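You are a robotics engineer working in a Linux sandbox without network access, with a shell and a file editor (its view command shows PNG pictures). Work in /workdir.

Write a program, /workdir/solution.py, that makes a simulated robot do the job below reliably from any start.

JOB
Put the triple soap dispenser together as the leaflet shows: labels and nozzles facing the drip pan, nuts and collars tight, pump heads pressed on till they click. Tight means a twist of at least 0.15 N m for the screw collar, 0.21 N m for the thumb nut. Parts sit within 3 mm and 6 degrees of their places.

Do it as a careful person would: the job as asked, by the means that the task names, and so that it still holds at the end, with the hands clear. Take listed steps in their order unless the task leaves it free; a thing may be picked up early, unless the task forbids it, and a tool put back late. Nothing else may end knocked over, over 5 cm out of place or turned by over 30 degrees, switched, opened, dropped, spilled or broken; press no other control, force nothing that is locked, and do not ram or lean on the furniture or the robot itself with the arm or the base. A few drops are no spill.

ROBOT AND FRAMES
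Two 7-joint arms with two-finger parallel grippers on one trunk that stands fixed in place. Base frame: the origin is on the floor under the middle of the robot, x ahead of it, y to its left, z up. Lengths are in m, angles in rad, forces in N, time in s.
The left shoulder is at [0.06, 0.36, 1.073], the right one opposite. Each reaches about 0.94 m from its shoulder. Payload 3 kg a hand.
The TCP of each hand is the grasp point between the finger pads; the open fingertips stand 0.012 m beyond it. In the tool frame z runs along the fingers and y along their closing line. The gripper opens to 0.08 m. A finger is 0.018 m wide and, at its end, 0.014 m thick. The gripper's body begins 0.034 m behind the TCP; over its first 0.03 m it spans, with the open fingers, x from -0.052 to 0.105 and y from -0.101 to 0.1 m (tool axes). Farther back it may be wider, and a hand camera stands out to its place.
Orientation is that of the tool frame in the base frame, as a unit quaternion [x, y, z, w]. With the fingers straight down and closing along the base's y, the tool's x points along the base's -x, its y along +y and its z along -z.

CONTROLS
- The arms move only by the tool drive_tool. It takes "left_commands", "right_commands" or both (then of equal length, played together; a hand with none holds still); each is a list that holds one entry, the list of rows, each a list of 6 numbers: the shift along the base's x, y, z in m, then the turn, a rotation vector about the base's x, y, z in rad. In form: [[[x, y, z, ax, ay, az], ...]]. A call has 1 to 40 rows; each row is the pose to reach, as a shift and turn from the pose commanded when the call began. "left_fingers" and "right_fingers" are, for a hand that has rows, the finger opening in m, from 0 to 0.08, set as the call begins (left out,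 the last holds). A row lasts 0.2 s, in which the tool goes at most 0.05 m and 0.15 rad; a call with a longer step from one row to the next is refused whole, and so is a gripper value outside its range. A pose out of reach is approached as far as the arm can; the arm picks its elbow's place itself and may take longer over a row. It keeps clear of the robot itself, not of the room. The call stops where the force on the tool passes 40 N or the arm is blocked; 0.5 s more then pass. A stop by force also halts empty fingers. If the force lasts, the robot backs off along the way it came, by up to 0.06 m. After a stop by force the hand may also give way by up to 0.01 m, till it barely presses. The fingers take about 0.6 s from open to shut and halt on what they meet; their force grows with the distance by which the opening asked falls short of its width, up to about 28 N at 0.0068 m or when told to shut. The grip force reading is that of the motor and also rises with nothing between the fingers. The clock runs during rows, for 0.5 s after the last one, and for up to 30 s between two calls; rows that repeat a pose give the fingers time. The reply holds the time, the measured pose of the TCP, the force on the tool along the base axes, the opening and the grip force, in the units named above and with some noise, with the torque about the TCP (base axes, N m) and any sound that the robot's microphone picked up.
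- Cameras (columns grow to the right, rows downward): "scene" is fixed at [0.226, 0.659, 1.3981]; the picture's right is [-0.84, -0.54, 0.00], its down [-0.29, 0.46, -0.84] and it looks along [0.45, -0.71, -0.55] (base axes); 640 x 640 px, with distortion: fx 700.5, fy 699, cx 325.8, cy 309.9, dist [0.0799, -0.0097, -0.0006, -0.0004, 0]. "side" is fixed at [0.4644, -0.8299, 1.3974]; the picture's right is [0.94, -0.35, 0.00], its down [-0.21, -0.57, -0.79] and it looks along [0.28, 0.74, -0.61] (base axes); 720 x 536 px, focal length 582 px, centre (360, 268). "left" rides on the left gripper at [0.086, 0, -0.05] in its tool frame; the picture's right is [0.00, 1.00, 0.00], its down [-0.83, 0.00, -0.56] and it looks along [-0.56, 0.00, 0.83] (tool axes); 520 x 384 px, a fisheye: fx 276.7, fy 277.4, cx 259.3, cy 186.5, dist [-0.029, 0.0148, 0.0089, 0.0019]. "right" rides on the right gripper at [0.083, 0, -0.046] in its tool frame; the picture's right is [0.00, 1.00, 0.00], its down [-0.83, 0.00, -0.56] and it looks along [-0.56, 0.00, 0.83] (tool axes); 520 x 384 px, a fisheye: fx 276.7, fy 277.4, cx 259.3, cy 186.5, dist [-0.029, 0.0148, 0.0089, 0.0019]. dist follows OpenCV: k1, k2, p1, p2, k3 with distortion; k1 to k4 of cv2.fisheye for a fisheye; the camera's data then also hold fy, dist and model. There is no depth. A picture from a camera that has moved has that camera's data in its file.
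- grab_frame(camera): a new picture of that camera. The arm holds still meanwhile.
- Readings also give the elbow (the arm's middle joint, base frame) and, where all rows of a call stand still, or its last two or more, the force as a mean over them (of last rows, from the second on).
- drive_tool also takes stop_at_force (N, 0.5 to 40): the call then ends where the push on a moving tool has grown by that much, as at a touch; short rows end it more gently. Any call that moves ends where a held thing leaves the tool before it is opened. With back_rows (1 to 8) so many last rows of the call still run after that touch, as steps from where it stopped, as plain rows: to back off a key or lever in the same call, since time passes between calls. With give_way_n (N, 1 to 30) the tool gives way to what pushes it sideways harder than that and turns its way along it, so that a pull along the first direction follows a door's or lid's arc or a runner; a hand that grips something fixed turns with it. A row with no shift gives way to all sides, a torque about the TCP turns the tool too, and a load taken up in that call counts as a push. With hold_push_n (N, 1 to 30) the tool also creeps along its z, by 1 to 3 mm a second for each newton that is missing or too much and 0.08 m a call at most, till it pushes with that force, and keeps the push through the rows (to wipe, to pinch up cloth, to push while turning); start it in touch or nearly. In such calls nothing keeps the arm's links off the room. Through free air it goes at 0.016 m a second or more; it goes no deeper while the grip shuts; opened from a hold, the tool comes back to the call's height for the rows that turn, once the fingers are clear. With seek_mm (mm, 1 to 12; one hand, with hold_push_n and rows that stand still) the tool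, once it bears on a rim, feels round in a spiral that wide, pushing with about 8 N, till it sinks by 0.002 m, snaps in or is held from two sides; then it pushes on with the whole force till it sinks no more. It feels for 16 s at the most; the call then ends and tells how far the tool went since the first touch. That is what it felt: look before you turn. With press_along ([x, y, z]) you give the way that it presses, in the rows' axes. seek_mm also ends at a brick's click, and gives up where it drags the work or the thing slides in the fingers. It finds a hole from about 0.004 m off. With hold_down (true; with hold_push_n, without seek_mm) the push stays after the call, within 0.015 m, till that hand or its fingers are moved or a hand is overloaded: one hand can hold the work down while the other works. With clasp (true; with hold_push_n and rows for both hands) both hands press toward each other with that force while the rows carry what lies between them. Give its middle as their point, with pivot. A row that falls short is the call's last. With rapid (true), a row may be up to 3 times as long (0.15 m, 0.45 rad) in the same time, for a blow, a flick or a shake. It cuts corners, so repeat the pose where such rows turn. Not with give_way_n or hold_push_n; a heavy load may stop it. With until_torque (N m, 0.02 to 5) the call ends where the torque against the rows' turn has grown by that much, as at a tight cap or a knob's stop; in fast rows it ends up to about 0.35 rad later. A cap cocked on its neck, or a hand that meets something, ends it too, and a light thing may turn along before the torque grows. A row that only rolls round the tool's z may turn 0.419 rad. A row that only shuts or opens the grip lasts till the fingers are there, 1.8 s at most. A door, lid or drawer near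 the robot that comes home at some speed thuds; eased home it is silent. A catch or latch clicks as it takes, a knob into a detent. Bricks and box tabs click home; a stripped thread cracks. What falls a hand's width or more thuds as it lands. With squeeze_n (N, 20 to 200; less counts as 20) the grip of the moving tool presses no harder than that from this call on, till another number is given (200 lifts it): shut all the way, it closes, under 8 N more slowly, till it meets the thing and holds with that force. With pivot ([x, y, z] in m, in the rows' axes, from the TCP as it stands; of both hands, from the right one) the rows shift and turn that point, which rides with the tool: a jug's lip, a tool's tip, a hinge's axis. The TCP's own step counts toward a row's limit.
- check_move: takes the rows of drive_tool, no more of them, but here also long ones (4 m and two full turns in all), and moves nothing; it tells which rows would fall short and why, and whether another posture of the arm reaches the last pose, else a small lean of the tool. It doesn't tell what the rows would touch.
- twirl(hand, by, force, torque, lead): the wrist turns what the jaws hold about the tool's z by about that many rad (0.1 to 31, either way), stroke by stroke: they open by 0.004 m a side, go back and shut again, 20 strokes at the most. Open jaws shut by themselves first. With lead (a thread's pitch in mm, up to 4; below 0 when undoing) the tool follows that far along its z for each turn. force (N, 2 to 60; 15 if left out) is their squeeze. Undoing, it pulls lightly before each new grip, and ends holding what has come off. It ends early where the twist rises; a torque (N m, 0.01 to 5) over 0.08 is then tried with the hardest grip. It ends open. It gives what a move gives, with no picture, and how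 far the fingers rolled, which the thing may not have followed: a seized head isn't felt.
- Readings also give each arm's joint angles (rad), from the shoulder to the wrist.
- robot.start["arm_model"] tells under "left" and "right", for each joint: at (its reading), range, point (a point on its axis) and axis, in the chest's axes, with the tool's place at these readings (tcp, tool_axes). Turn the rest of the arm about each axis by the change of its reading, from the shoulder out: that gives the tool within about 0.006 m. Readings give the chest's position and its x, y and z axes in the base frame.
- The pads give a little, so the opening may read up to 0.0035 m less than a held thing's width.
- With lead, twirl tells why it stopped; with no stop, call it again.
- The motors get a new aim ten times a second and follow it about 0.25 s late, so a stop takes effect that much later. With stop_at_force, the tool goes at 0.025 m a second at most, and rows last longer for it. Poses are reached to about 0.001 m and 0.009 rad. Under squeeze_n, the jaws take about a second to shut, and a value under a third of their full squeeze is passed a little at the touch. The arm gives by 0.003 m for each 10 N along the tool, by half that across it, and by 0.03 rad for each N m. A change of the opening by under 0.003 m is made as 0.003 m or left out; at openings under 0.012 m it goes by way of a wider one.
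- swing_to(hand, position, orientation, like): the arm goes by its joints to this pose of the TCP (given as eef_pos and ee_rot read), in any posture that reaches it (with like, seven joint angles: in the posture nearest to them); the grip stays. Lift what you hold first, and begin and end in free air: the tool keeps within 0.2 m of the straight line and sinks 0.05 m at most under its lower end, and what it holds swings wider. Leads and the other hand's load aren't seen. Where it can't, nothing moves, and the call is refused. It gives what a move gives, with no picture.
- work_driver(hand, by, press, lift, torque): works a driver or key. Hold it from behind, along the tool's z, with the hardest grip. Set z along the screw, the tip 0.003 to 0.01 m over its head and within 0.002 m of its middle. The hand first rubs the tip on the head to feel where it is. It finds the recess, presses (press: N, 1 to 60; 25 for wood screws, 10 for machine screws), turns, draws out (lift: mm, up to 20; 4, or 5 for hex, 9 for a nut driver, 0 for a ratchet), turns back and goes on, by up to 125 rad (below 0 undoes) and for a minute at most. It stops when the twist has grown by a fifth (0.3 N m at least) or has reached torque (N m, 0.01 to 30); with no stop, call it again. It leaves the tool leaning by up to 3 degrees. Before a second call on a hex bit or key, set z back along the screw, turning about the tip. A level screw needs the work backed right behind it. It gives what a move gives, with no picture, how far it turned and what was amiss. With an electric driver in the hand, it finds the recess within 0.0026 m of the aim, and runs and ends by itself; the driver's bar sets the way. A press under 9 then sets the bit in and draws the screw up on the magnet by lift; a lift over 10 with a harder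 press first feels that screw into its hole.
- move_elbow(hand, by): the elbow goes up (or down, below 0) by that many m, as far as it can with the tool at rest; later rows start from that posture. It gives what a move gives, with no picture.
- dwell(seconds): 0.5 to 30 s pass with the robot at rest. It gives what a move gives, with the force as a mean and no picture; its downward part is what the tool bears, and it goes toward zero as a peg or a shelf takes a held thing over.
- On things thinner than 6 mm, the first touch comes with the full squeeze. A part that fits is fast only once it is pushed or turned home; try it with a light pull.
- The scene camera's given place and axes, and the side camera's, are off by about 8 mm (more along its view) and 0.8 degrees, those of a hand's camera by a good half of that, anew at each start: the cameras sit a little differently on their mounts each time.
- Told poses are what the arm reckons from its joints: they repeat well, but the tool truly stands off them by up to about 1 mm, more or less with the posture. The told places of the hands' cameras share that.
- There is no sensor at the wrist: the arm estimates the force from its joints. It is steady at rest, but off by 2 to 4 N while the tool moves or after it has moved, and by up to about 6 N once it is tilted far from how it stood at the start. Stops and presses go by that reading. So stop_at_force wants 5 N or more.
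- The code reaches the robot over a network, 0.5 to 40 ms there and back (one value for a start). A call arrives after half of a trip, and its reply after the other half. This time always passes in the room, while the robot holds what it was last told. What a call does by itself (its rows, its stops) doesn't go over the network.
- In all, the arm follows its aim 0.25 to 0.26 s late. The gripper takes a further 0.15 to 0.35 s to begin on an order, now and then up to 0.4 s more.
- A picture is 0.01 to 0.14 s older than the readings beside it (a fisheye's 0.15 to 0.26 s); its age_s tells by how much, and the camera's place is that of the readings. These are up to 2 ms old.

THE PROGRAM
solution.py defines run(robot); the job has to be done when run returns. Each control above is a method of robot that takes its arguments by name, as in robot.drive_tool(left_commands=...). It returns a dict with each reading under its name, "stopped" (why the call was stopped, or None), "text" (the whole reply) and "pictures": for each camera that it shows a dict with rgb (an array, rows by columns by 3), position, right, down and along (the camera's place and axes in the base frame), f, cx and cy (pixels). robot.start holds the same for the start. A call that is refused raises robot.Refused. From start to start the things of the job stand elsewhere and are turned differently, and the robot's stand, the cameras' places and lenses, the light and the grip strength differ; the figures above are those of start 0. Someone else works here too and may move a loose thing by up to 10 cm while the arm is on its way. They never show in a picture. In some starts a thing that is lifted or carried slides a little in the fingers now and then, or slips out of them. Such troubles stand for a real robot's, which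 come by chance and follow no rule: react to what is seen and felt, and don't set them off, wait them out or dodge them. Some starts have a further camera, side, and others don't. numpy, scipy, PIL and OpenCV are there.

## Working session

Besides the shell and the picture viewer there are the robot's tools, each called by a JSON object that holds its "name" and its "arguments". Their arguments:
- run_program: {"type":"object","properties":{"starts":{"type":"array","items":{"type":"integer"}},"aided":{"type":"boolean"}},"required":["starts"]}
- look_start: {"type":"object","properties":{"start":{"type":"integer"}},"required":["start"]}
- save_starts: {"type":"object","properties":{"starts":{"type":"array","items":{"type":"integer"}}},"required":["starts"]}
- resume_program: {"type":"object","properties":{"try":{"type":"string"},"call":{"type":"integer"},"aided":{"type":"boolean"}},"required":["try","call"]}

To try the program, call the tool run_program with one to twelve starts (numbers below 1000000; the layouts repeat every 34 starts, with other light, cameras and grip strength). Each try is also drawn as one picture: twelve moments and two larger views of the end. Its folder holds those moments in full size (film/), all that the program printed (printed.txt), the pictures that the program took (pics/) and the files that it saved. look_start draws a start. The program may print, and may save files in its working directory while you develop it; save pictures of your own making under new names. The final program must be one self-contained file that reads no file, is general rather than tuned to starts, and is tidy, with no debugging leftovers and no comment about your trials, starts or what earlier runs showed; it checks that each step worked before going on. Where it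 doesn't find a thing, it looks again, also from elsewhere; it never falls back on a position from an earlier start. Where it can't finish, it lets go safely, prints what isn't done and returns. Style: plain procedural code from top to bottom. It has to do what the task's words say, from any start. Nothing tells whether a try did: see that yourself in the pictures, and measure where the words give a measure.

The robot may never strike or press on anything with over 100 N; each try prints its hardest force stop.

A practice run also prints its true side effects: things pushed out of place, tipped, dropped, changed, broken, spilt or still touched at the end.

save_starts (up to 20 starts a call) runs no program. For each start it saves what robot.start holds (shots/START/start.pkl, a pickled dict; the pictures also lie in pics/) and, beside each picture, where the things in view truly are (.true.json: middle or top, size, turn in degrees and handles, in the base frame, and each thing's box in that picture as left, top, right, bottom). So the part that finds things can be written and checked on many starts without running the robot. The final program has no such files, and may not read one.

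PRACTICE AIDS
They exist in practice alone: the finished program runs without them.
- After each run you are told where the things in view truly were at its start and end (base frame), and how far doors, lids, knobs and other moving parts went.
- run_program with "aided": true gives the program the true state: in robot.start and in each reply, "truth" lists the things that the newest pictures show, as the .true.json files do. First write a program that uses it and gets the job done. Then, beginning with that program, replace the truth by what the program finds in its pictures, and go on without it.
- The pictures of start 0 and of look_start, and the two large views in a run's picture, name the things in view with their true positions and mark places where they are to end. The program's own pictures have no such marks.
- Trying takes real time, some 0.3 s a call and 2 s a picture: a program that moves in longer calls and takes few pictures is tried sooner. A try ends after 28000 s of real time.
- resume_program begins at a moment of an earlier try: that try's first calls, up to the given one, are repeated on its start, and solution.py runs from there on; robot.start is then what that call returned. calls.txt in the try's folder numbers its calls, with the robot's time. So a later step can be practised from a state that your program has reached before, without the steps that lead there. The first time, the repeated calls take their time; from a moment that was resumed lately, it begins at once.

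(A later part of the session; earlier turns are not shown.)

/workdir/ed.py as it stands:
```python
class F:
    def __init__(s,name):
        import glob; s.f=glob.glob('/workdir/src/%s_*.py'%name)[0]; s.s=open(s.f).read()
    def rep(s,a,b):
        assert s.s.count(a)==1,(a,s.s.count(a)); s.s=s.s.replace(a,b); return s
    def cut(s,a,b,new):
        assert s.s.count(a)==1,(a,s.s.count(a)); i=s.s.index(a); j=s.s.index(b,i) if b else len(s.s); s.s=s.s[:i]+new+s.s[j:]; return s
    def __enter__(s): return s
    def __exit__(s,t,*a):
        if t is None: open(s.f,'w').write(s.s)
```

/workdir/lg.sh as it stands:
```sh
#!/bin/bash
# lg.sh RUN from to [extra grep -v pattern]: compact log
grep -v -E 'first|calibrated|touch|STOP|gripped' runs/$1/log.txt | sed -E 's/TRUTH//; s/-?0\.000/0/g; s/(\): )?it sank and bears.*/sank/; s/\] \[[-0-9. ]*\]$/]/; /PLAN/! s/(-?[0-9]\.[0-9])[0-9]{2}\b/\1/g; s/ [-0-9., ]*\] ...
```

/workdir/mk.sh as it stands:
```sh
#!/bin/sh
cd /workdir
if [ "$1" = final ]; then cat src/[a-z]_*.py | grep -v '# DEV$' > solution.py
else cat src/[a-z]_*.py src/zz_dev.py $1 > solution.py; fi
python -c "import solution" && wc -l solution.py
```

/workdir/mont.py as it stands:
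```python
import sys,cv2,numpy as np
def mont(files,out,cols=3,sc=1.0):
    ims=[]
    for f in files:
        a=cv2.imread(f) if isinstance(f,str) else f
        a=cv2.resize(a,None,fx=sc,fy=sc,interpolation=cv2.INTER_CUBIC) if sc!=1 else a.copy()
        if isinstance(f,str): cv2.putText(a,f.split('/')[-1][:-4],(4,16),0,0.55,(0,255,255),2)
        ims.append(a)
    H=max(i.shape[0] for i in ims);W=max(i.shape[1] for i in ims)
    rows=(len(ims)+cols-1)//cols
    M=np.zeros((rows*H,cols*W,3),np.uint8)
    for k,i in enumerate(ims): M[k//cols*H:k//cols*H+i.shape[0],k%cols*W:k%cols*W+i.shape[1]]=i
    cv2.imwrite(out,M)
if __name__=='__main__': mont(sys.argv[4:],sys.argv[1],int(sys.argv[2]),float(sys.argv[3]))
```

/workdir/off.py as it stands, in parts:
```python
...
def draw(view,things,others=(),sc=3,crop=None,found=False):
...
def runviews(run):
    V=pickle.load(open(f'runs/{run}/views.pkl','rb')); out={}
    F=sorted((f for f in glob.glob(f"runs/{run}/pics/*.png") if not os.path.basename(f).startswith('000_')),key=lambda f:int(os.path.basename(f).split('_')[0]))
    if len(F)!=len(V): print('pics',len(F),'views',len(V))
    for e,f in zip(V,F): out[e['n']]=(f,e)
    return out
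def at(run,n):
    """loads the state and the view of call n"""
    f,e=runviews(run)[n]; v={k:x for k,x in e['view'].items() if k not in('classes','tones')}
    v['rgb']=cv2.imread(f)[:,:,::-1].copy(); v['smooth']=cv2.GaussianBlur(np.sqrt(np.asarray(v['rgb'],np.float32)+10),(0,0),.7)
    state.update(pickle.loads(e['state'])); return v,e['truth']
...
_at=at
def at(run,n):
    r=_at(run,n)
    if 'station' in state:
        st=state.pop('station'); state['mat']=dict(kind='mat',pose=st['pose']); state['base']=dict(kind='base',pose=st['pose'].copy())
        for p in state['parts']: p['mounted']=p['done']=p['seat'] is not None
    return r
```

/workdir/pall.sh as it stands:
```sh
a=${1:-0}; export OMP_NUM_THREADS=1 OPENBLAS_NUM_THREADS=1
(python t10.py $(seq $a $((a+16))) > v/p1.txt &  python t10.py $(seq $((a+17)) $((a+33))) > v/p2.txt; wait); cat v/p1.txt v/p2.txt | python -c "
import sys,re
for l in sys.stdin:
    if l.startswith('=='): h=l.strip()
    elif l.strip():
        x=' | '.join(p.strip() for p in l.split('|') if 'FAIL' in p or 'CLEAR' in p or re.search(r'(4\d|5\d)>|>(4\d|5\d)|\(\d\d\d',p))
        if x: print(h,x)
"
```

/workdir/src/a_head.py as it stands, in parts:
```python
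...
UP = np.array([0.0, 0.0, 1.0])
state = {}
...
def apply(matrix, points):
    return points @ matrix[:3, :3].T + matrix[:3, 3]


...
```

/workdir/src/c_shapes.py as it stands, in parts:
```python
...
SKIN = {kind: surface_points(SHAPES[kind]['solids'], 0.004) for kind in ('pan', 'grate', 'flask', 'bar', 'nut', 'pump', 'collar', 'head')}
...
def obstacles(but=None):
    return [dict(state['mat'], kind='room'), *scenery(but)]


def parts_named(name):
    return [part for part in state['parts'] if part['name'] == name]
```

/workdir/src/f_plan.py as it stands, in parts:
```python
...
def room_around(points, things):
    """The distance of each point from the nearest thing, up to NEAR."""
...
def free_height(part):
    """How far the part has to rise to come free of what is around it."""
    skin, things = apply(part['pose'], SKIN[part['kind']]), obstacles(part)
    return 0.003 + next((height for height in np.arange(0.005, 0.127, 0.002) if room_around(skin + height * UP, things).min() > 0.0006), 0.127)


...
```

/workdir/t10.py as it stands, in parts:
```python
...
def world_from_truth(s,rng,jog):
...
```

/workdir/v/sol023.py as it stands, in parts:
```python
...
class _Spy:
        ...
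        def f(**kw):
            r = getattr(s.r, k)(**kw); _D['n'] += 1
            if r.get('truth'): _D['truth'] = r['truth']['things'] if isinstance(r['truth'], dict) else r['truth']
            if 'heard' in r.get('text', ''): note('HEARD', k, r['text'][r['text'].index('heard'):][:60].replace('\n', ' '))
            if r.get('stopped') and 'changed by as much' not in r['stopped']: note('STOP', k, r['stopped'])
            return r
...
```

{"name": "run_program", "arguments": {"starts": [7,8,10,11,13,14,15,16,17,26,30,33], "aided": true}}

```text
start 7: the program ran to its end; ended at 1710 s after 858 calls; force stops 0; side effects: none; picture: runs/026_start7/film.png
truly, at the start (base frame, m): shampoo flask middle [0.798, 0.089, 0.807], turned 2.0 degrees; dip tube pump middle [0.654, -0.323, 0.818], turned -90.0 degrees; conditioner flask middle [0.666, 0.359, 0.764], turned 100.0 degrees; dip tube pump middle [0.72, -0.323, 0.818], turned -90.0 degrees; body wash flask middle [0.728, 0.125, 0.807], turned -87.0 degrees; dip tube pump middle [0.786, -0.323, 0.818], turned -90.0 degrees; lock bar middle [0.848, -0.1, 0.764], turned -90.0 degrees; drip pan middle [0.605, 0.0, 0.758], turned -90.0 degrees; drip grate middle [0.605, -0.214, 0.773], turned -90.0 degrees; screw collar middle [0.64, 0.153, 0.757], turned -169.0 degrees; pump head middle [0.63, -0.39, 0.759], turned -90.0 degrees; screw collar middle [0.763, 0.227, 0.757], turned 30.0 degrees; pump head middle [0.72, -0.39, 0.759], turned -90.0 degrees; screw collar middle [0.82, 0.215, 0.757], turned -90.0 degrees; pump head middle [0.81, -0.39, 0.759], turned -90.0 degrees; thumb nut middle [0.63, -0.449, 0.757], turned 69.0 degrees
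truly, at the end (base frame, m): shampoo flask middle [0.765, -0.029, 0.819], turned -90.0 degrees; dip tube pump middle [0.654, -0.323, 0.818], turned -90.0 degrees; conditioner flask middle [0.765, -0.1, 0.819], turned -89.0 degrees; dip tube pump middle [0.72, -0.323, 0.818], turned -90.0 degrees; body wash flask middle [0.765, -0.17, 0.819], turned -90.0 degrees; dip tube pump middle [0.786, -0.323, 0.818], turned -90.0 degrees; lock bar middle [0.765, -0.099, 0.856], turned 90.0 degrees; drip pan middle [0.703, -0.099, 0.77], turned -90.0 degrees; drip grate middle [0.704, -0.098, 0.779], turned 90.0 degrees; screw collar middle [0.64, 0.153, 0.757], turned -169.0 degrees; pump head middle [0.601, -0.575, 0.748], turned -47.0 degrees; screw collar middle [0.763, 0.227, 0.757], turned 30.0 degrees; pump head middle [0.67, -0.574, 0.748], turned -46.0 degrees; screw collar middle [0.82, 0.215, 0.757], turned -90.0 degrees; pump head middle [0.593, -0.124, 0.757], turned -91.0 degrees; thumb nut middle [0.765, 0.03, 0.868], turned 164.0 degrees
149 t255 MISHAP the grate is not where it was
350 t556 MISHAP the nut is not where it was
584 t1228 MISHAP there is no way to move the pump
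Stopped because there is no way to move the pump. Not in place: collar, collar, collar, pump, pump, pump, head, head, head.
seated 8 calls 858 real 2570

start 8: the program ran to its end; ended at 1660 s after 810 calls; force stops 0; side effects: none; picture: runs/026_start8/film.png
truly, at the start (base frame, m): shampoo flask middle [0.82, 0.125, 0.807], turned -86.0 degrees; dip tube pump middle [0.654, -0.323, 0.818], turned -90.0 degrees; conditioner flask middle [0.737, 0.354, 0.764], turned -173.0 degrees; dip tube pump middle [0.72, -0.323, 0.818], turned -90.0 degrees; body wash flask middle [0.728, 0.125, 0.807], turned -87.0 degrees; dip tube pump middle [0.786, -0.323, 0.818], turned -90.0 degrees; lock bar middle [0.848, -0.1, 0.764], turned -90.0 degrees; drip pan middle [0.564, 0.126, 0.758], turned -93.0 degrees; drip grate middle [0.605, -0.214, 0.773], turned -90.0 degrees; screw collar middle [0.669, 0.246, 0.757], turned 89.0 degrees; pump head middle [0.63, -0.39, 0.759], turned -90.0 degrees; screw collar middle [0.658, 0.148, 0.757], turned 18.0 degrees; pump head middle [0.816, -0.365, 0.759], turned -87.0 degrees; screw collar middle [0.811, 0.185, 0.757], turned -98.0 degrees; pump head middle [0.737, -0.473, 0.759], turned -13.0 degrees; thumb nut middle [0.8, -0.464, 0.758], turned 180.0 degrees
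truly, at the end (base frame, m): shampoo flask middle [0.764, -0.031, 0.819], turned -92.0 degrees; dip tube pump middle [0.654, -0.323, 0.818], turned -90.0 degrees; conditioner flask middle [0.763, -0.101, 0.819], turned -89.0 degrees; dip tube pump middle [0.72, -0.323, 0.818], turned -90.0 degrees; body wash flask middle [0.763, -0.17, 0.819], turned -92.0 degrees; dip tube pump middle [0.786, -0.323, 0.818], turned -90.0 degrees; lock bar middle [0.764, -0.1, 0.856], turned 90.0 degrees; drip pan middle [0.702, -0.101, 0.77], turned -90.0 degrees; drip grate middle [0.702, -0.1, 0.779], turned 90.0 degrees; screw collar middle [0.669, 0.246, 0.757], turned 89.0 degrees; pump head middle [0.598, -0.574, 0.748], turned -48.0 degrees; screw collar middle [0.658, 0.148, 0.757], turned 18.0 degrees; pump head middle [0.614, 0.142, 0.757], turned 180.0 degrees; screw collar middle [0.811, 0.185, 0.757], turned -98.0 degrees; pump head middle [0.737, -0.473, 0.759], turned -13.0 degrees; thumb nut middle [0.762, -0.231, 0.868], turned 101.0 degrees
133 t236 MISHAP the grate is not where it was
502 t1112 MISHAP there is no way to move the pump
Stopped because there is no way to move the pump. Not in place: collar, collar, collar, pump, pump, pump, head, head, head.
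seated 8 calls 810 real 2503

start 10: the program ran to its end; ended at 1601 s after 805 calls; force stops 0; side effects: none; picture: runs/026_start10/film.png
truly, at the start (base frame, m): shampoo flask middle [0.841, 0.461, 0.764], turned 10.0 degrees; dip tube pump middle [0.654, -0.223, 0.818], turned -90.0 degrees; conditioner flask middle [0.635, 0.225, 0.807], turned -96.0 degrees; dip tube pump middle [0.72, -0.223, 0.818], turned -90.0 degrees; body wash flask middle [0.715, 0.229, 0.807], turned 78.0 degrees; dip tube pump middle [0.786, -0.223, 0.818], turned -90.0 degrees; lock bar middle [0.848, 0.0, 0.764], turned -90.0 degrees; drip pan middle [0.605, 0.1, 0.758], turned -90.0 degrees; drip grate middle [0.605, -0.114, 0.773], turned -90.0 degrees; screw collar middle [0.673, 0.356, 0.757], turned 101.0 degrees; pump head middle [0.638, -0.34, 0.759], turned -179.0 degrees; screw collar middle [0.74, 0.315, 0.757], turned -90.0 degrees; pump head middle [0.72, -0.29, 0.759], turned -90.0 degrees; screw collar middle [0.8, 0.331, 0.757], turned -47.0 degrees; pump head middle [0.836, -0.326, 0.759], turned 121.0 degrees; thumb nut middle [0.689, -0.351, 0.757], turned 14.0 degrees
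truly, at the end (base frame, m): shampoo flask middle [0.764, 0.07, 0.819], turned -90.0 degrees; dip tube pump middle [0.654, -0.223, 0.818], turned -90.0 degrees; conditioner flask middle [0.764, 0.001, 0.819], turned -91.0 degrees; dip tube pump middle [0.72, -0.223, 0.818], turned -90.0 degrees; body wash flask middle [0.765, -0.069, 0.819], turned -90.0 degrees; dip tube pump middle [0.786, -0.223, 0.818], turned -90.0 degrees; lock bar middle [0.764, 0.0, 0.856], turned 90.0 degrees; drip pan middle [0.703, -0.001, 0.77], turned -89.0 degrees; drip grate middle [0.702, -0.002, 0.779], turned -90.0 degrees; screw collar middle [0.673, 0.356, 0.757], turned 101.0 degrees; pump head middle [0.638, -0.34, 0.759], turned -179.0 degrees; screw collar middle [0.74, 0.315, 0.757], turned -90.0 degrees; pump head middle [0.67, -0.476, 0.748], turned -46.0 degrees; screw collar middle [0.8, 0.331, 0.757], turned -47.0 degrees; pump head middle [0.836, -0.326, 0.759], turned 121.0 degrees; thumb nut middle [0.764, 0.13, 0.868], turned -25.0 degrees
471 t1080 MISHAP there is no way to move the pump
Stopped because there is no way to move the pump. Not in place: collar, collar, collar, pump, pump, pump, head, head, head.
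seated 8 calls 805 real 2519

start 11: the program ran to its end; ended at 1590 s after 777 calls; force stops 0; side effects: none; picture: runs/026_start11/film.png
truly, at the start (base frame, m): shampoo flask middle [0.82, 0.362, 0.802], turned 136.0 degrees; dip tube pump middle [0.654, -0.273, 0.818], turned -90.0 degrees; conditioner flask middle [0.635, 0.175, 0.807], turned -96.0 degrees; dip tube pump middle [0.72, -0.273, 0.818], turned -90.0 degrees; body wash flask middle [0.713, 0.152, 0.807], turned -18.0 degrees; dip tube pump middle [0.786, -0.273, 0.818], turned -90.0 degrees; lock bar middle [0.848, -0.05, 0.764], turned -90.0 degrees; drip pan middle [0.605, 0.05, 0.758], turned -90.0 degrees; drip grate middle [0.605, -0.164, 0.773], turned -90.0 degrees; screw collar middle [0.731, 0.31, 0.757], turned -97.0 degrees; pump head middle [0.63, -0.34, 0.759], turned -90.0 degrees; screw collar middle [0.673, 0.319, 0.757], turned -88.0 degrees; pump head middle [0.72, -0.34, 0.759], turned -90.0 degrees; screw collar middle [0.783, 0.282, 0.757], turned 7.0 degrees; pump head middle [0.75, -0.423, 0.759], turned 4.0 degrees; thumb nut middle [0.669, -0.384, 0.757], turned 101.0 degrees
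truly, at the end (base frame, m): shampoo flask middle [0.763, 0.02, 0.819], turned -91.0 degrees; dip tube pump middle [0.654, -0.273, 0.818], turned -90.0 degrees; conditioner flask middle [0.763, -0.05, 0.819], turned -90.0 degrees; dip tube pump middle [0.72, -0.273, 0.818], turned -90.0 degrees; body wash flask middle [0.763, -0.121, 0.819], turned -89.0 degrees; dip tube pump middle [0.786, -0.273, 0.818], turned -90.0 degrees; lock bar middle [0.764, -0.049, 0.856], turned 90.0 degrees; drip pan middle [0.701, -0.049, 0.77], turned -90.0 degrees; drip grate middle [0.701, -0.051, 0.779], turned -90.0 degrees; screw collar middle [0.731, 0.31, 0.757], turned -97.0 degrees; pump head middle [0.601, -0.526, 0.748], turned -45.0 degrees; screw collar middle [0.673, 0.319, 0.757], turned -88.0 degrees; pump head middle [0.671, -0.526, 0.748], turned -45.0 degrees; screw collar middle [0.783, 0.282, 0.757], turned 7.0 degrees; pump head middle [0.75, -0.423, 0.759], turned 4.0 degrees; thumb nut middle [0.763, -0.18, 0.868], turned 22.0 degrees
143 t244 MISHAP the bar slipped out of the fingers
478 t1073 MISHAP there is no way to move the pump
Stopped because there is no way to move the pump. Not in place: collar, collar, collar, pump, pump, pump, head, head, head.
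seated 8 calls 777 real 2563

start 13: the program ran to its end; ended at 2305 s after 1177 calls; force stops 0; side effects: none; picture: runs/026_start13/film.png
truly, at the start (base frame, m): shampoo flask middle [0.794, 0.213, 0.807], turned -70.0 degrees; dip tube pump middle [0.654, -0.223, 0.818], turned -90.0 degrees; conditioner flask middle [0.635, 0.225, 0.807], turned -96.0 degrees; dip tube pump middle [0.72, -0.223, 0.818], turned -90.0 degrees; body wash flask middle [0.787, 0.46, 0.764], turned 167.0 degrees; dip tube pump middle [0.786, -0.223, 0.818], turned -90.0 degrees; lock bar middle [0.848, 0.0, 0.764], turned -90.0 degrees; drip pan middle [0.568, 0.101, 0.758], turned -89.0 degrees; drip grate middle [0.605, -0.114, 0.773], turned -90.0 degrees; screw collar middle [0.657, 0.286, 0.757], turned 103.0 degrees; pump head middle [0.62, -0.33, 0.759], turned -55.0 degrees; screw collar middle [0.722, 0.267, 0.757], turned 115.0 degrees; pump head middle [0.72, -0.29, 0.759], turned -90.0 degrees; screw collar middle [0.795, 0.316, 0.757], turned -31.0 degrees; pump head middle [0.81, -0.29, 0.759], turned -90.0 degrees; thumb nut middle [0.689, -0.341, 0.757], turned 173.0 degrees
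truly, at the end (base frame, m): shampoo flask middle [0.765, 0.069, 0.819], turned -91.0 degrees; dip tube pump middle [0.764, -0.001, 0.842], turned -129.0 degrees; conditioner flask middle [0.764, -0.001, 0.819], turned -91.0 degrees; dip tube pump middle [0.762, -0.071, 0.842], turned -168.0 degrees; body wash flask middle [0.762, -0.071, 0.819], turned -90.0 degrees; dip tube pump middle [0.765, 0.07, 0.842], turned -21.0 degrees; lock bar middle [0.764, -0.002, 0.856], turned 89.0 degrees; drip pan middle [0.702, -0.001, 0.77], turned -91.0 degrees; drip grate middle [0.704, -0.001, 0.779], turned -90.0 degrees; screw collar middle [0.765, 0.069, 0.873], turned 31.0 degrees; pump head middle [0.742, -0.071, 0.905], turned -89.0 degrees; screw collar middle [0.764, -0.001, 0.873], turned 90.0 degrees; pump head middle [0.744, -0.001, 0.905], turned -91.0 degrees; screw collar middle [0.762, -0.071, 0.873], turned -137.0 degrees; pump head middle [0.745, 0.07, 0.905], turned -91.0 degrees; thumb nut middle [0.761, -0.131, 0.868], turned 59.0 degrees
135 t232 MISHAP the grate is not where it was
514 t1121 MISHAP the fingers met something on their way to the head
592 t1244 MISHAP there is no way to move the pump
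seated 17 calls 1177 real 3382

start 14: the program ran to its end; ended at 1559 s after 738 calls; force stops 0; side effects: none; picture: runs/026_start14/film.png
truly, at the start (base frame, m): shampoo flask middle [0.819, 0.459, 0.764], turned 78.0 degrees; dip tube pump middle [0.654, -0.223, 0.818], turned -90.0 degrees; conditioner flask middle [0.731, 0.24, 0.807], turned 179.0 degrees; dip tube pump middle [0.72, -0.223, 0.818], turned -90.0 degrees; body wash flask middle [0.707, 0.43, 0.798], turned 26.0 degrees; dip tube pump middle [0.786, -0.223, 0.818], turned -90.0 degrees; lock bar middle [0.848, 0.0, 0.764], turned -90.0 degrees; drip pan middle [0.556, 0.187, 0.757], turned -96.0 degrees; drip grate middle [0.605, -0.114, 0.773], turned -90.0 degrees; screw collar middle [0.814, 0.246, 0.757], turned -118.0 degrees; pump head middle [0.64, -0.35, 0.759], turned 120.0 degrees; screw collar middle [0.72, 0.358, 0.757], turned -113.0 degrees; pump head middle [0.723, -0.268, 0.759], turned -93.0 degrees; screw collar middle [0.766, 0.303, 0.757], turned 3.0 degrees; pump head middle [0.81, -0.29, 0.759], turned -90.0 degrees; thumb nut middle [0.738, -0.327, 0.757], turned 5.0 degrees
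truly, at the end (base frame, m): shampoo flask middle [0.764, 0.071, 0.819], turned -90.0 degrees; dip tube pump middle [0.654, -0.223, 0.818], turned -90.0 degrees; conditioner flask middle [0.765, 0.001, 0.819], turned -90.0 degrees; dip tube pump middle [0.72, -0.223, 0.818], turned -90.0 degrees; body wash flask middle [0.764, -0.07, 0.819], turned -88.0 degrees; dip tube pump middle [0.764, 0.069, 0.842], turned -15.0 degrees; lock bar middle [0.764, 0.0, 0.856], turned 90.0 degrees; drip pan middle [0.702, -0.001, 0.77], turned -90.0 degrees; drip grate middle [0.702, 0.0, 0.779], turned -90.0 degrees; screw collar middle [0.814, 0.246, 0.757], turned -118.0 degrees; pump head middle [0.64, -0.35, 0.759], turned 120.0 degrees; screw collar middle [0.72, 0.358, 0.757], turned -113.0 degrees; pump head middle [0.669, -0.475, 0.748], turned -45.0 degrees; screw collar middle [0.766, 0.303, 0.757], turned 3.0 degrees; pump head middle [0.599, -0.476, 0.748], turned -46.0 degrees; thumb nut middle [0.764, -0.13, 0.868], turned -31.0 degrees
123 t220 MISHAP the grate slipped out of the fingers
492 t1092 MISHAP there is no way to move the pump
Stopped because there is no way to move the pump. Not in place: collar, collar, collar, pump, pump, head, head, head.
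seated 9 calls 738 real 2606

start 15: the program ran to its end; ended at 1986 s after 1036 calls; force stops 0; side effects: none; picture: runs/026_start15/film.png
truly, at the start (base frame, m): shampoo flask middle [0.763, 0.227, 0.807], turned 133.0 degrees; dip tube pump middle [0.654, -0.223, 0.818], turned -90.0 degrees; conditioner flask middle [0.635, 0.225, 0.807], turned -96.0 degrees; dip tube pump middle [0.72, -0.223, 0.818], turned -90.0 degrees; body wash flask middle [0.774, 0.442, 0.764], turned -129.0 degrees; dip tube pump middle [0.786, -0.223, 0.818], turned -90.0 degrees; lock bar middle [0.848, 0.0, 0.764], turned -90.0 degrees; drip pan middle [0.605, 0.1, 0.758], turned -90.0 degrees; drip grate middle [0.605, -0.114, 0.773], turned -90.0 degrees; screw collar middle [0.668, 0.285, 0.757], turned -91.0 degrees; pump head middle [0.627, -0.356, 0.759], turned -158.0 degrees; screw collar middle [0.74, 0.315, 0.757], turned -90.0 degrees; pump head middle [0.712, -0.29, 0.759], turned -53.0 degrees; screw collar middle [0.82, 0.315, 0.757], turned -90.0 degrees; pump head middle [0.832, -0.268, 0.759], turned 4.0 degrees; thumb nut middle [0.714, -0.369, 0.757], turned -30.0 degrees
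truly, at the end (base frame, m): shampoo flask middle [0.763, 0.07, 0.819], turned -91.0 degrees; dip tube pump middle [0.763, 0.0, 0.842], turned -1.0 degrees; conditioner flask middle [0.764, 0.0, 0.819], turned -91.0 degrees; dip tube pump middle [0.72, -0.223, 0.818], turned -90.0 degrees; body wash flask middle [0.763, -0.071, 0.819], turned -90.0 degrees; dip tube pump middle [0.764, 0.07, 0.842], turned -16.0 degrees; lock bar middle [0.762, -0.001, 0.856], turned 89.0 degrees; drip pan middle [0.702, 0.0, 0.77], turned -91.0 degrees; drip grate middle [0.703, -0.001, 0.779], turned -91.0 degrees; screw collar middle [0.668, 0.285, 0.757], turned -91.0 degrees; pump head middle [0.627, -0.356, 0.759], turned -158.0 degrees; screw collar middle [0.74, 0.315, 0.757], turned -90.0 degrees; pump head middle [0.592, -0.459, 0.748], turned -89.0 degrees; screw collar middle [0.82, 0.315, 0.757], turned -90.0 degrees; pump head middle [0.685, -0.482, 0.748], turned -1.0 degrees; thumb nut middle [0.762, -0.131, 0.868], turned -97.0 degrees
280 t457 MISHAP the nut is not where it was
417 t849 MISHAP there is no way to move the nut
528 t1176 MISHAP there is no way to move the pump
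Stopped because there is no way to move the pump. Not in place: collar, collar, collar, pump, head, head, head.
seated 10 calls 1036 real 2867

start 16: the program ran to its end; ended at 1503 s after 714 calls; force stops 0; side effects: none; picture: runs/026_start16/film.png
truly, at the start (base frame, m): shampoo flask middle [0.837, 0.513, 0.798], turned 175.0 degrees; dip tube pump middle [0.654, -0.123, 0.818], turned -90.0 degrees; conditioner flask middle [0.635, 0.325, 0.807], turned -96.0 degrees; dip tube pump middle [0.72, -0.123, 0.818], turned -90.0 degrees; body wash flask middle [0.72, 0.339, 0.807], turned -108.0 degrees; dip tube pump middle [0.786, -0.123, 0.818], turned -90.0 degrees; lock bar middle [0.848, 0.1, 0.764], turned -90.0 degrees; drip pan middle [0.55, 0.224, 0.755], turned -90.0 degrees; drip grate middle [0.605, -0.014, 0.773], turned -90.0 degrees; screw collar middle [0.637, 0.401, 0.757], turned 46.0 degrees; pump head middle [0.63, -0.19, 0.759], turned -90.0 degrees; screw collar middle [0.83, 0.363, 0.757], turned -142.0 degrees; pump head middle [0.641, -0.261, 0.759], turned -52.0 degrees; screw collar middle [0.66, 0.464, 0.757], turned -72.0 degrees; pump head middle [0.794, -0.189, 0.759], turned 64.0 degrees; thumb nut middle [0.708, -0.191, 0.757], turned -117.0 degrees
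truly, at the end (base frame, m): shampoo flask middle [0.764, 0.17, 0.819], turned -90.0 degrees; dip tube pump middle [0.654, -0.123, 0.818], turned -90.0 degrees; conditioner flask middle [0.765, 0.099, 0.819], turned -90.0 degrees; dip tube pump middle [0.72, -0.123, 0.818], turned -90.0 degrees; body wash flask middle [0.765, 0.03, 0.819], turned -90.0 degrees; dip tube pump middle [0.766, 0.17, 0.842], turned -15.0 degrees; lock bar middle [0.765, 0.1, 0.856], turned 90.0 degrees; drip pan middle [0.703, 0.1, 0.77], turned -90.0 degrees; drip grate middle [0.703, 0.1, 0.779], turned -90.0 degrees; screw collar middle [0.637, 0.401, 0.757], turned 46.0 degrees; pump head middle [0.601, -0.376, 0.748], turned -45.0 degrees; screw collar middle [0.83, 0.363, 0.757], turned -142.0 degrees; pump head middle [0.641, -0.261, 0.759], turned -52.0 degrees; screw collar middle [0.66, 0.464, 0.757], turned -72.0 degrees; pump head middle [0.753, -0.268, 0.757], turned 101.0 degrees; thumb nut middle [0.765, 0.23, 0.868], turned 93.0 degrees
448 t1026 MISHAP the head slipped out of the fingers
465 t1051 MISHAP there is no way to move the pump
Stopped because there is no way to move the pump. Not in place: collar, collar, collar, pump, pump, head, head, head.
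seated 9 calls 714 real 2285

start 17: the program ran to its end; ended at 1414 s after 691 calls; force stops 0; side effects: none; picture: runs/026_start17/film.png
truly, at the start (base frame, m): shampoo flask middle [0.746, 0.458, 0.764], turned 2.0 degrees; dip tube pump middle [0.654, -0.223, 0.818], turned -90.0 degrees; conditioner flask middle [0.635, 0.225, 0.807], turned -96.0 degrees; dip tube pump middle [0.72, -0.223, 0.818], turned -90.0 degrees; body wash flask middle [0.754, 0.225, 0.807], turned 117.0 degrees; dip tube pump middle [0.786, -0.223, 0.818], turned -90.0 degrees; lock bar middle [0.848, 0.0, 0.764], turned -90.0 degrees; drip pan middle [0.605, 0.1, 0.758], turned -90.0 degrees; drip grate middle [0.605, -0.114, 0.773], turned -90.0 degrees; screw collar middle [0.652, 0.295, 0.757], turned 110.0 degrees; pump head middle [0.63, -0.29, 0.759], turned -90.0 degrees; screw collar middle [0.664, 0.369, 0.757], turned -41.0 degrees; pump head middle [0.834, -0.272, 0.759], turned 21.0 degrees; screw collar middle [0.82, 0.315, 0.757], turned -90.0 degrees; pump head middle [0.659, -0.361, 0.759], turned -106.0 degrees; thumb nut middle [0.81, -0.358, 0.758], turned 123.0 degrees
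truly, at the end (base frame, m): shampoo flask middle [0.763, 0.07, 0.819], turned -90.0 degrees; dip tube pump middle [0.654, -0.223, 0.818], turned -90.0 degrees; conditioner flask middle [0.764, 0.0, 0.819], turned -91.0 degrees; dip tube pump middle [0.72, -0.223, 0.818], turned -90.0 degrees; body wash flask middle [0.763, -0.071, 0.819], turned -90.0 degrees; dip tube pump middle [0.786, -0.223, 0.818], turned -90.0 degrees; lock bar middle [0.763, -0.001, 0.856], turned -90.0 degrees; drip pan middle [0.702, 0.001, 0.77], turned -90.0 degrees; drip grate middle [0.702, 0.0, 0.779], turned -90.0 degrees; screw collar middle [0.652, 0.295, 0.757], turned 110.0 degrees; pump head middle [0.6, -0.476, 0.748], turned -46.0 degrees; screw collar middle [0.664, 0.369, 0.757], turned -41.0 degrees; pump head middle [0.669, -0.476, 0.748], turned -44.0 degrees; screw collar middle [0.82, 0.315, 0.757], turned -90.0 degrees; pump head middle [0.659, -0.361, 0.759], turned -106.0 degrees; thumb nut middle [0.764, -0.13, 0.868], turned -41.0 degrees
412 t974 MISHAP there is no way to move the pump
Stopped because there is no way to move the pump. Not in place: collar, collar, collar, pump, pump, pump, head, head, head.
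seated 8 calls 691 real 2153

start 26: the program ran to its end; ended at 1611 s after 815 calls; force stops 0; side effects: none; picture: runs/026_start26/film.png
truly, at the start (base frame, m): shampoo flask middle [0.862, 0.192, 0.807], turned 153.0 degrees; dip tube pump middle [0.654, -0.223, 0.818], turned -90.0 degrees; conditioner flask middle [0.635, 0.225, 0.807], turned -96.0 degrees; dip tube pump middle [0.72, -0.223, 0.818], turned -90.0 degrees; body wash flask middle [0.741, 0.219, 0.807], turned 158.0 degrees; dip tube pump middle [0.786, -0.223, 0.818], turned -90.0 degrees; lock bar middle [0.848, 0.0, 0.764], turned -90.0 degrees; drip pan middle [0.605, 0.1, 0.758], turned -90.0 degrees; drip grate middle [0.605, -0.114, 0.773], turned -90.0 degrees; screw collar middle [0.629, 0.368, 0.757], turned 45.0 degrees; pump head middle [0.626, -0.362, 0.759], turned -125.0 degrees; screw collar middle [0.728, 0.345, 0.757], turned -146.0 degrees; pump head middle [0.734, -0.286, 0.759], turned -50.0 degrees; screw collar middle [0.808, 0.314, 0.757], turned -20.0 degrees; pump head middle [0.81, -0.29, 0.759], turned -90.0 degrees; thumb nut middle [0.72, -0.35, 0.757], turned -90.0 degrees
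truly, at the end (base frame, m): shampoo flask middle [0.765, 0.069, 0.819], turned -90.0 degrees; dip tube pump middle [0.654, -0.223, 0.818], turned -90.0 degrees; conditioner flask middle [0.765, 0.0, 0.819], turned -90.0 degrees; dip tube pump middle [0.72, -0.223, 0.818], turned -90.0 degrees; body wash flask middle [0.764, -0.071, 0.819], turned -89.0 degrees; dip tube pump middle [0.786, -0.223, 0.818], turned -90.0 degrees; lock bar middle [0.765, 0.0, 0.856], turned 90.0 degrees; drip pan middle [0.703, 0.0, 0.77], turned -90.0 degrees; drip grate middle [0.704, 0.0, 0.779], turned -90.0 degrees; screw collar middle [0.629, 0.368, 0.757], turned 45.0 degrees; pump head middle [0.626, -0.362, 0.759], turned -125.0 degrees; screw collar middle [0.728, 0.345, 0.757], turned -146.0 degrees; pump head middle [0.687, -0.478, 0.748], turned 7.0 degrees; screw collar middle [0.808, 0.314, 0.757], turned -20.0 degrees; pump head middle [0.6, -0.476, 0.748], turned -47.0 degrees; thumb nut middle [0.764, -0.13, 0.868], turned 71.0 degrees
89 t170 MISHAP the pan is not where it was
199 t334 MISHAP the body wash slipped out of the fingers
509 t1105 MISHAP there is no way to move the pump
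Stopped because there is no way to move the pump. Not in place: collar, collar, collar, pump, pump, pump, head, head, head.
seated 8 calls 815 real 2496

start 30: the program ran to its end; ended at 615 s after 397 calls; force stops 0; side effects: none; picture: runs/026_start30/film.png
truly, at the start (base frame, m): shampoo flask middle [0.779, 0.355, 0.798], turned -5.0 degrees; dip tube pump middle [0.654, -0.323, 0.818], turned -90.0 degrees; conditioner flask middle [0.828, 0.132, 0.807], turned 156.0 degrees; dip tube pump middle [0.72, -0.323, 0.818], turned -90.0 degrees; body wash flask middle [0.728, 0.125, 0.807], turned -87.0 degrees; dip tube pump middle [0.786, -0.323, 0.818], turned -90.0 degrees; lock bar middle [0.848, -0.1, 0.764], turned -90.0 degrees; drip pan middle [0.605, 0.0, 0.758], turned -90.0 degrees; drip grate middle [0.605, -0.214, 0.773], turned -90.0 degrees; screw collar middle [0.636, 0.185, 0.757], turned -76.0 degrees; pump head middle [0.66, -0.461, 0.759], turned -112.0 degrees; screw collar middle [0.74, 0.215, 0.757], turned -90.0 degrees; pump head middle [0.704, -0.379, 0.759], turned -134.0 degrees; screw collar middle [0.831, 0.236, 0.757], turned 9.0 degrees; pump head middle [0.81, -0.39, 0.759], turned -90.0 degrees; thumb nut middle [0.72, -0.45, 0.757], turned -90.0 degrees
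truly, at the end (base frame, m): shampoo flask middle [0.779, 0.355, 0.798], turned -5.0 degrees; dip tube pump middle [0.654, -0.323, 0.818], turned -90.0 degrees; conditioner flask middle [0.888, 0.08, 0.772], turned 0.0 degrees; dip tube pump middle [0.72, -0.323, 0.818], turned -90.0 degrees; body wash flask middle [0.765, -0.17, 0.819], turned -91.0 degrees; dip tube pump middle [0.786, -0.323, 0.818], turned -90.0 degrees; lock bar middle [0.603, -0.201, 0.762], turned 83.0 degrees; drip pan middle [0.703, -0.099, 0.77], turned -90.0 degrees; drip grate middle [0.703, -0.1, 0.779], turned 90.0 degrees; screw collar middle [0.636, 0.185, 0.757], turned -76.0 degrees; pump head middle [0.66, -0.461, 0.759], turned -112.0 degrees; screw collar middle [0.74, 0.215, 0.757], turned -90.0 degrees; pump head middle [0.704, -0.379, 0.759], turned -134.0 degrees; screw collar middle [0.831, 0.236, 0.757], turned 9.0 degrees; pump head middle [0.81, -0.39, 0.759], turned -90.0 degrees; thumb nut middle [0.72, -0.45, 0.757], turned -90.0 degrees
210 t347 MISHAP the conditioner slipped out of the fingers
226 t366 MISHAP there is no way to move the conditioner
Stopped because there is no way to move the conditioner. Not in place: shampoo, conditioner, bar, collar, collar, collar, pump, pump, pump, head, head, head, nut, nut.
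seated 3 calls 397 real 726

start 33: the program ran to its end; ended at 1897 s after 995 calls; force stops 0; side effects: none; picture: runs/026_start33/film.png
truly, at the start (base frame, m): shampoo flask middle [0.773, 0.457, 0.764], turned -103.0 degrees; dip tube pump middle [0.654, -0.223, 0.818], turned -90.0 degrees; conditioner flask middle [0.635, 0.225, 0.807], turned -96.0 degrees; dip tube pump middle [0.72, -0.223, 0.818], turned -90.0 degrees; body wash flask middle [0.728, 0.209, 0.807], turned 68.0 degrees; dip tube pump middle [0.786, -0.223, 0.818], turned -90.0 degrees; lock bar middle [0.848, 0.0, 0.764], turned -90.0 degrees; drip pan middle [0.605, 0.1, 0.758], turned -90.0 degrees; drip grate middle [0.605, -0.114, 0.773], turned -90.0 degrees; screw collar middle [0.652, 0.343, 0.757], turned 146.0 degrees; pump head middle [0.63, -0.29, 0.759], turned -90.0 degrees; screw collar middle [0.76, 0.309, 0.757], turned 54.0 degrees; pump head middle [0.72, -0.29, 0.759], turned -90.0 degrees; screw collar middle [0.821, 0.272, 0.757], turned -46.0 degrees; pump head middle [0.635, -0.343, 0.759], turned -56.0 degrees; thumb nut middle [0.805, -0.304, 0.757], turned 78.0 degrees
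truly, at the end (base frame, m): shampoo flask middle [0.76, 0.07, 0.819], turned -90.0 degrees; dip tube pump middle [0.762, 0.001, 0.842], turned 48.0 degrees; conditioner flask middle [0.762, 0.001, 0.819], turned -89.0 degrees; dip tube pump middle [0.72, -0.223, 0.818], turned -90.0 degrees; body wash flask middle [0.764, -0.069, 0.819], turned -88.0 degrees; dip tube pump middle [0.761, 0.071, 0.842], turned 152.0 degrees; lock bar middle [0.763, 0.001, 0.856], turned 91.0 degrees; drip pan middle [0.701, 0.0, 0.77], turned -89.0 degrees; drip grate middle [0.701, -0.001, 0.779], turned -89.0 degrees; screw collar middle [0.652, 0.343, 0.757], turned 146.0 degrees; pump head middle [0.6, -0.476, 0.748], turned -46.0 degrees; screw collar middle [0.76, 0.309, 0.757], turned 54.0 degrees; pump head middle [0.67, -0.476, 0.748], turned -46.0 degrees; screw collar middle [0.821, 0.272, 0.757], turned -46.0 degrees; pump head middle [0.635, -0.343, 0.759], turned -56.0 degrees; thumb nut middle [0.759, 0.13, 0.868], turned 22.0 degrees
490 t1100 MISHAP there is no way to move the pump
Stopped because there is no way to move the pump. Not in place: collar, collar, collar, pump, head, head, head.
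seated 10 calls 995 real 2763
```

```bash
cd /workdir; head -c 600 v/pall0.txt; echo; cat > t22.py <<'E'
from t10 import *
world_from_truth(10,np.random.default_rng(1),0)
p=parts_named('pump')[0]; skin=apply(p['pose'],SKIN['pump']); th=obstacles(p)
print(free_height(p),[(round(h,3),round(1000*room_around(skin+h*UP,th).min(),1)) for h in np.arange(.005,.11,.006)])
E
python t22.py; ./lg.sh 026_start30 195 240
```

```text
== 0 -0.1 cond l0>0s:4.1 l55>35s:2.5 r0>0:0.0 (4s) | pump CLEAR r0>0s:0.3 CLEAR r18>18s:1.3 CLEAR FAIL!!! [-0.111 -0.223] 0 | pump CLEAR FAIL!!! [-0.045 -0.223] 0 | pump CLEAR FAIL!!! [ 0.021 -0.223] 0 | coll r12>12:0.8 (102s)
== 1 0.0 pump CLEAR r18>18s:1.2 CLEAR r12>12s:1.1 CLEAR r0>0s:0.9 CLEAR FAIL!!! [-0.111 -0.223] 0 | pump CLEAR FAIL!!! [-0.045 -0.223] 0 | pump CLEAR FAIL!!! [ 0.021 -0.223] 0
== 2 0.0 cond l0>0s:3.4 l36>57:2.4 (5s) | sham l0>0s:3.6 l55>35:2.4 (5s) | pump CLEAR r24>24s:1.9 CLEAR r0>0s:0.3 CLEAR r18>18s:1.4 CLEAR FAIL!!! [-0.111 -0.223] 0 | pump CLEAR FAIL!!! [-0.045 -0.2
0.032 [(np.float64(0.005), np.float64(-3.2)), (np.float64(0.011), np.float64(-2.6)), (np.float64(0.017), np.float64(-2.8)), (np.float64(0.023), np.float64(-3.0)), (np.float64(0.029), np.float64(1.0)), (np.float64(0.035), np.float64(-2.5)), (np.float64(0.041), np.float64(-3.1)), (np.float64(0.047), np.float64(-2.3)), (np.float64(0.053), np.float64(-3.3)), (np.float64(0.059), np.float64(-2.1)), (np.float64(0.065), np.float64(-3.5)), (np.float64(0.071), np.float64(-1.9)), (np.float64(0.077), np.float64(-3.7)), (np.float64(0.083), np.float64(-1.8)), (np.float64(0.089), np.float64(-3.6)), (np.float64(0.095), np.float64(-2.0)), (np.float64(0.101), np.float64(0.5)), (np.float64(0.107), np.float64(6.5))]
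210 t347 MISHAP the conditioner slipped out of the fingers
226 t366 found conditioner 0.03714 (err [-69.9 55.4 177.8] tilt 1/97 dyaw 156)
226 t366 found conditioner 0.58 (err [0.9 -0.3 0.4] tilt 97/97 dyaw 77)
226 t366 MISHAP there is no way to move the conditioner
```

```bash
cd /workdir && pkill -f t10.py; pkill -f pall.sh; python - <<'E'
from ed import F
with F('f') as f:
    f.rep("""    return 0.003 + next((height for height in np.arange(0.005, 0.127, 0.002) if room_around(skin + height * UP, things).min() > 0.0006), 0.127)""",
"""    return next((height for height in np.arange(0.008, 0.13, 0.002)
                 if all(room_around(skin + (height + more) * UP, things).min() > 0.0006 for more in (-0.003, 0.002, 0.007, 0.012))), 0.13)""")
E
./mk.sh; python t22.py | cut -c1-30; python t10.py 17 10; echo; grep -v -E 'first|calibrated|touch' runs/026_start30/log.txt | awk '$1>=190 && $1<=212' | cut -c1-170; ls runs/026_start30/pics | tail -50 | head -12
```

```text
1796 solution.py
0.10600000000000001 [(np.float

== 17 0.0
pan l0>0:0.1 | grat l12>12s:1.5 l0>0:0.4 | park r23>23s:2.1 | body l12>12:0.6 | cond l0>0:0.2 | sham l0>0s:4.1 l55>35s:2.5 l0>0:0.0 (5s)| bar r0>0:0.6 | nut r0>0:0.2 | nut r24>24:1.3 | pump r12>12:0.7 | pump r12>12:0.6 | pump r0>0:0.2 | coll l12>12:0.9 | coll l0>0:0.4 | coll l0>0:0.2 | head r0>0:0.9 | head r12>12:1.0 | head r0>0:1.3 | 
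== 10 0.0
pan l0>0:0.1 | grat l12>12s:1.5 l0>0:0.4 | park r23>23s:2.1 | body l12>12:0.6 | cond l0>0:0.2 | sham l0>0s:4.3 r33>57s:2.6 l0>0:0.0 (5s)| bar r0>0:0.6 | nut r0>0:0.2 | nut r24>24:1.7 | pump r12>12:0.7 | pump r12>12:0.6 | pump r0>0:0.2 | coll l12>12:0.9 | coll l0>0:0.4 | coll l0>0:0.2 | head r0>0:0.6 (4s)| head r0>0:0.4 | head r12>12:0.8 | 
190 t322 lowered body wash 0.36 True [0.0000 0.0000]
194 t326 confirm body wash 0.43 0.91 [-0.349 0.151 -0.052] TRUTH(err [0.902 0.661 1.047] tilt 0/0 dyaw 2)
194 t326 PLAN conditioner left 1.29 seat [-0.063 -0.402 -0.914 0.828 0.132 0.858] [0.393 0.106 -0.914 0.766 -0.099 0.871] 0.0255
202 t337 confirm conditioner 0.67 0.90 [0.203 0.404 0.071] TRUTH(err [0.758 0.357 0.315] tilt 0/0 dyaw -0)
206 t341 confirm conditioner 0.58 0.90 [0.195 -0.530 0.792] TRUTH(err [0.9 -0.2 1.1] tilt 0/0 dyaw 1)
208 t344 gripped conditioner 0.0244 0.0255 35.70 [-0.8 -1.8 0.0]
210 t345 STOP drive_tool stopped in row 4 (left hand): the held thing left the tool; the commanded pose is now the measured one
210 t347 MISHAP the conditioner slipped out of the fingers
296_left.json
296_left.png
302_left.json
302_left.png
307_left.json
307_left.png
314_left.json
314_left.png
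320_left.json
320_left.png
325_left.json
325_left.png
```

View /workdir/runs/026_start30/film.png

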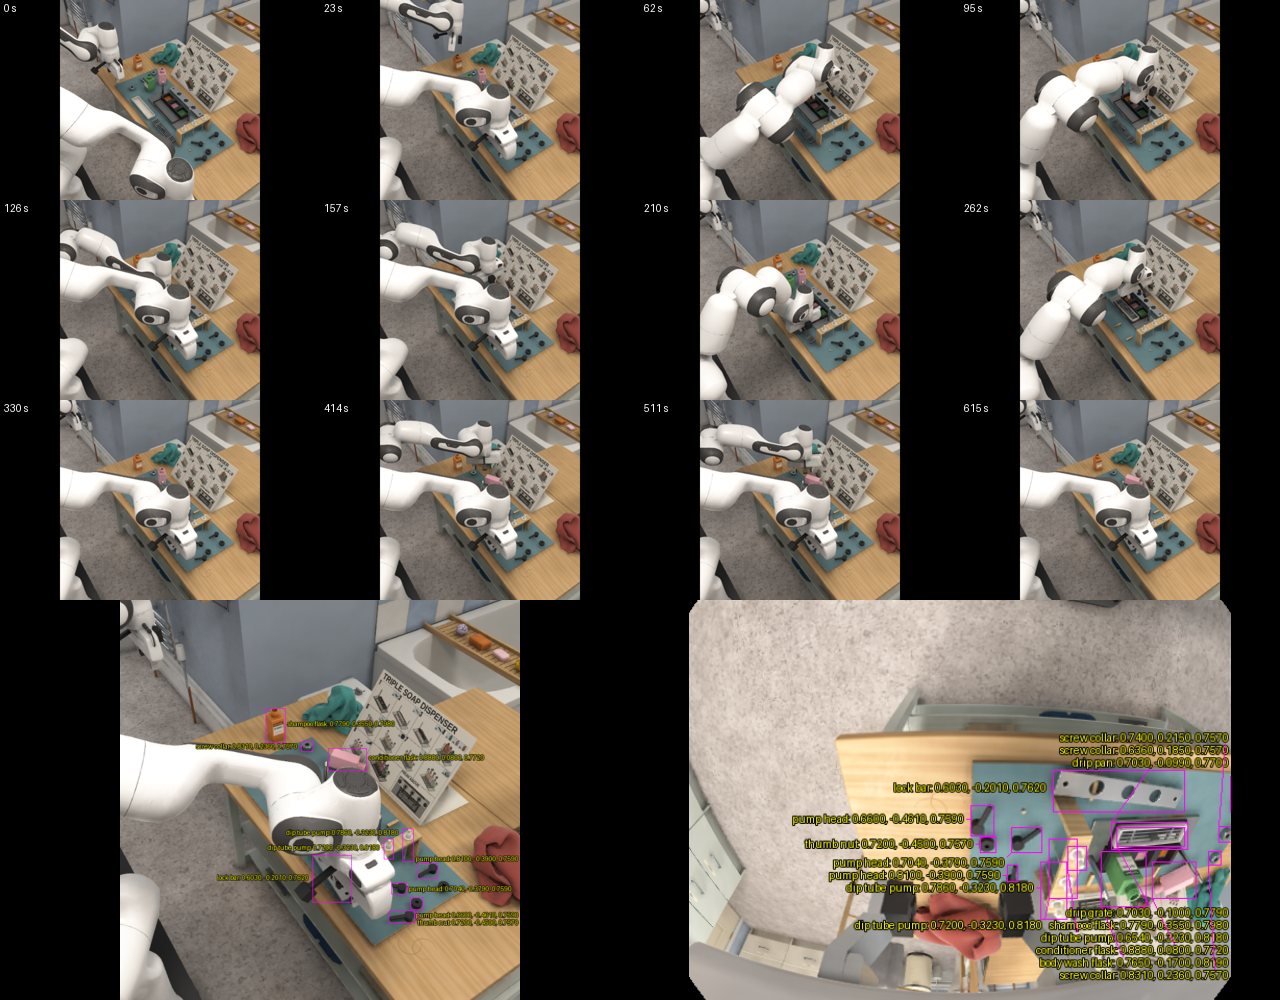

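```bash
cd /workdir && sed -n 40,80p off.py; cat t19.py; ls runs/026_start30/pics | grep png | tr '\n' ' ' | tail -c 700
```

```text
    for h in HANDS: state['mount'][h]=C[s,h][1]
    return {h:dict(kind='station',pose=C[s,h][2]) for h in HANDS}
def runviews(run):
    V=pickle.load(open(f'runs/{run}/views.pkl','rb')); out={}
    F=sorted((f for f in glob.glob(f"runs/{run}/pics/*.png") if not os.path.basename(f).startswith('000_')),key=lambda f:int(os.path.basename(f).split('_')[0]))
    if len(F)!=len(V): print('pics',len(F),'views',len(V))
    for e,f in zip(V,F): out[e['n']]=(f,e)
    return out
def at(run,n):
    """loads the state and the view of call n"""
    f,e=runviews(run)[n]; v={k:x for k,x in e['view'].items() if k not in('classes','tones')}
    v['rgb']=cv2.imread(f)[:,:,::-1].copy(); v['smooth']=cv2.GaussianBlur(np.sqrt(np.asarray(v['rgb'],np.float32)+10),(0,0),.7)
    state.update(pickle.loads(e['state'])); return v,e['truth']
def note(*a): print(*a)
def against_truth(p): return ''
_at=at
def at(run,n):
    r=_at(run,n)
    if 'station' in state:
        st=state.pop('station'); state['mat']=dict(kind='mat',pose=st['pose']); state['base']=dict(kind='base',pose=st['pose'].copy())
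        for p in state['parts']: p['mounted']=p['done']=p['seat'] is not None
    return r
from off import *
run,name=sys.argv[1],sys.argv[2]
R=runviews(run); n=int(sys.argv[3]) if len(sys.argv)>3 else max(R); v,T=at(run,n)
inv=np.linalg.inv(state['mat']['pose'])
for part in [p for p in parts_named(name) if not p['done'] and not p['lost']]:
    L=inv@part['pose']; print(name,L[:3,3],np.degrees(np.arctan2(L[1,0],L[0,0])),L[2,2],'rise',free_height(part))
    things=obstacles(part); out=[]
    for g in GRIPS[part['kind']]:
        for hand in HANDS:
            a=part['pose']@g['tool']
            if np.isfinite(strain(hand,a)):
                t=tightness(hand,a,g['open'],things)
                out.append((t,hand,g['width'],g['open'],float(strain(hand,a)),a[:3,2].round(2),a[:3,0].round(2),t<1 and plan_grip(hand,a,g,part,things,free_height(part)) is not None))
    for e in sorted(out,key=lambda e:e[0])[:8]: print('  ',*[round(x,3) if isinstance(x,float) else x for x in e])
    if os.environ.get('W'):
      for g in GRIPS[part['kind']]:
        hand='right'; a=part['pose']@g['tool']
        if np.isfinite(strain(hand,a)) and tightness(hand,a,g['open'],things)<1:
            print('lift',[round(tightness(hand,q,g['width'],things),2) for q in [a]+along_line(a,.008*UP)])
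            for nm,b,w in (('hover',a,g['open']),('out',shifted(a,.008*UP),g['width'])):
                P=along_line(b,-.09*b[:3,2]); print(nm,np.round([tightness(hand,q,w,things) for q in P+along_line(P[-1],.07*UP)],2))
ht.png 118_right.png 125_right.png 132_right.png 139_right.png 144_right.png 153_right.png 164_right.png 171_right.png 176_right.png 182_right.png 186_right.png 195_right.png 202_right.png 207_right.png 211_right.png 220_right.png 226_right.png 235_left.png 239_left.png 249_left.png 255_left.png 260_left.png 266_left.png 271_left.png 278_left.png 284_left.png 289_left.png 296_left.png 302_left.png 307_left.png 314_left.png 320_left.png 325_left.png 332_left.png 338_left.png 343_left.png 350_left.png 356_left.png 361_left.png 368_left.png 374_left.png 379_left.png 385_left.png 392_left.png 397_left.png 403_left.png 410_left.png 415_left.png 421_left.png 427_left.png 433_left.png 439_left.png 
```

```bash
cd /workdir && python - <<'E'
import re
s=open('off.py').read()
s=s.replace("    r=_at(run,n)\n","    r=_at(run,n); state.setdefault('leeway',1.0); state.setdefault('tangled',False)\n")
open('off.py','w').write(s)
E
python t19.py 026_start30 conditioner; cat > t23.py <<'E'
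from off import *
R=runviews('026_start30'); ns=sorted(R)[-4:-1]; ims=[]
for n in ns:
    v,T=at('026_start30',n); ims.append(draw(v,parts_named('conditioner'),sc=2,crop=420))
cv2.imwrite('v/o.png',np.hstack(ims))
E
python t23.py
```

```text
(no output)
```

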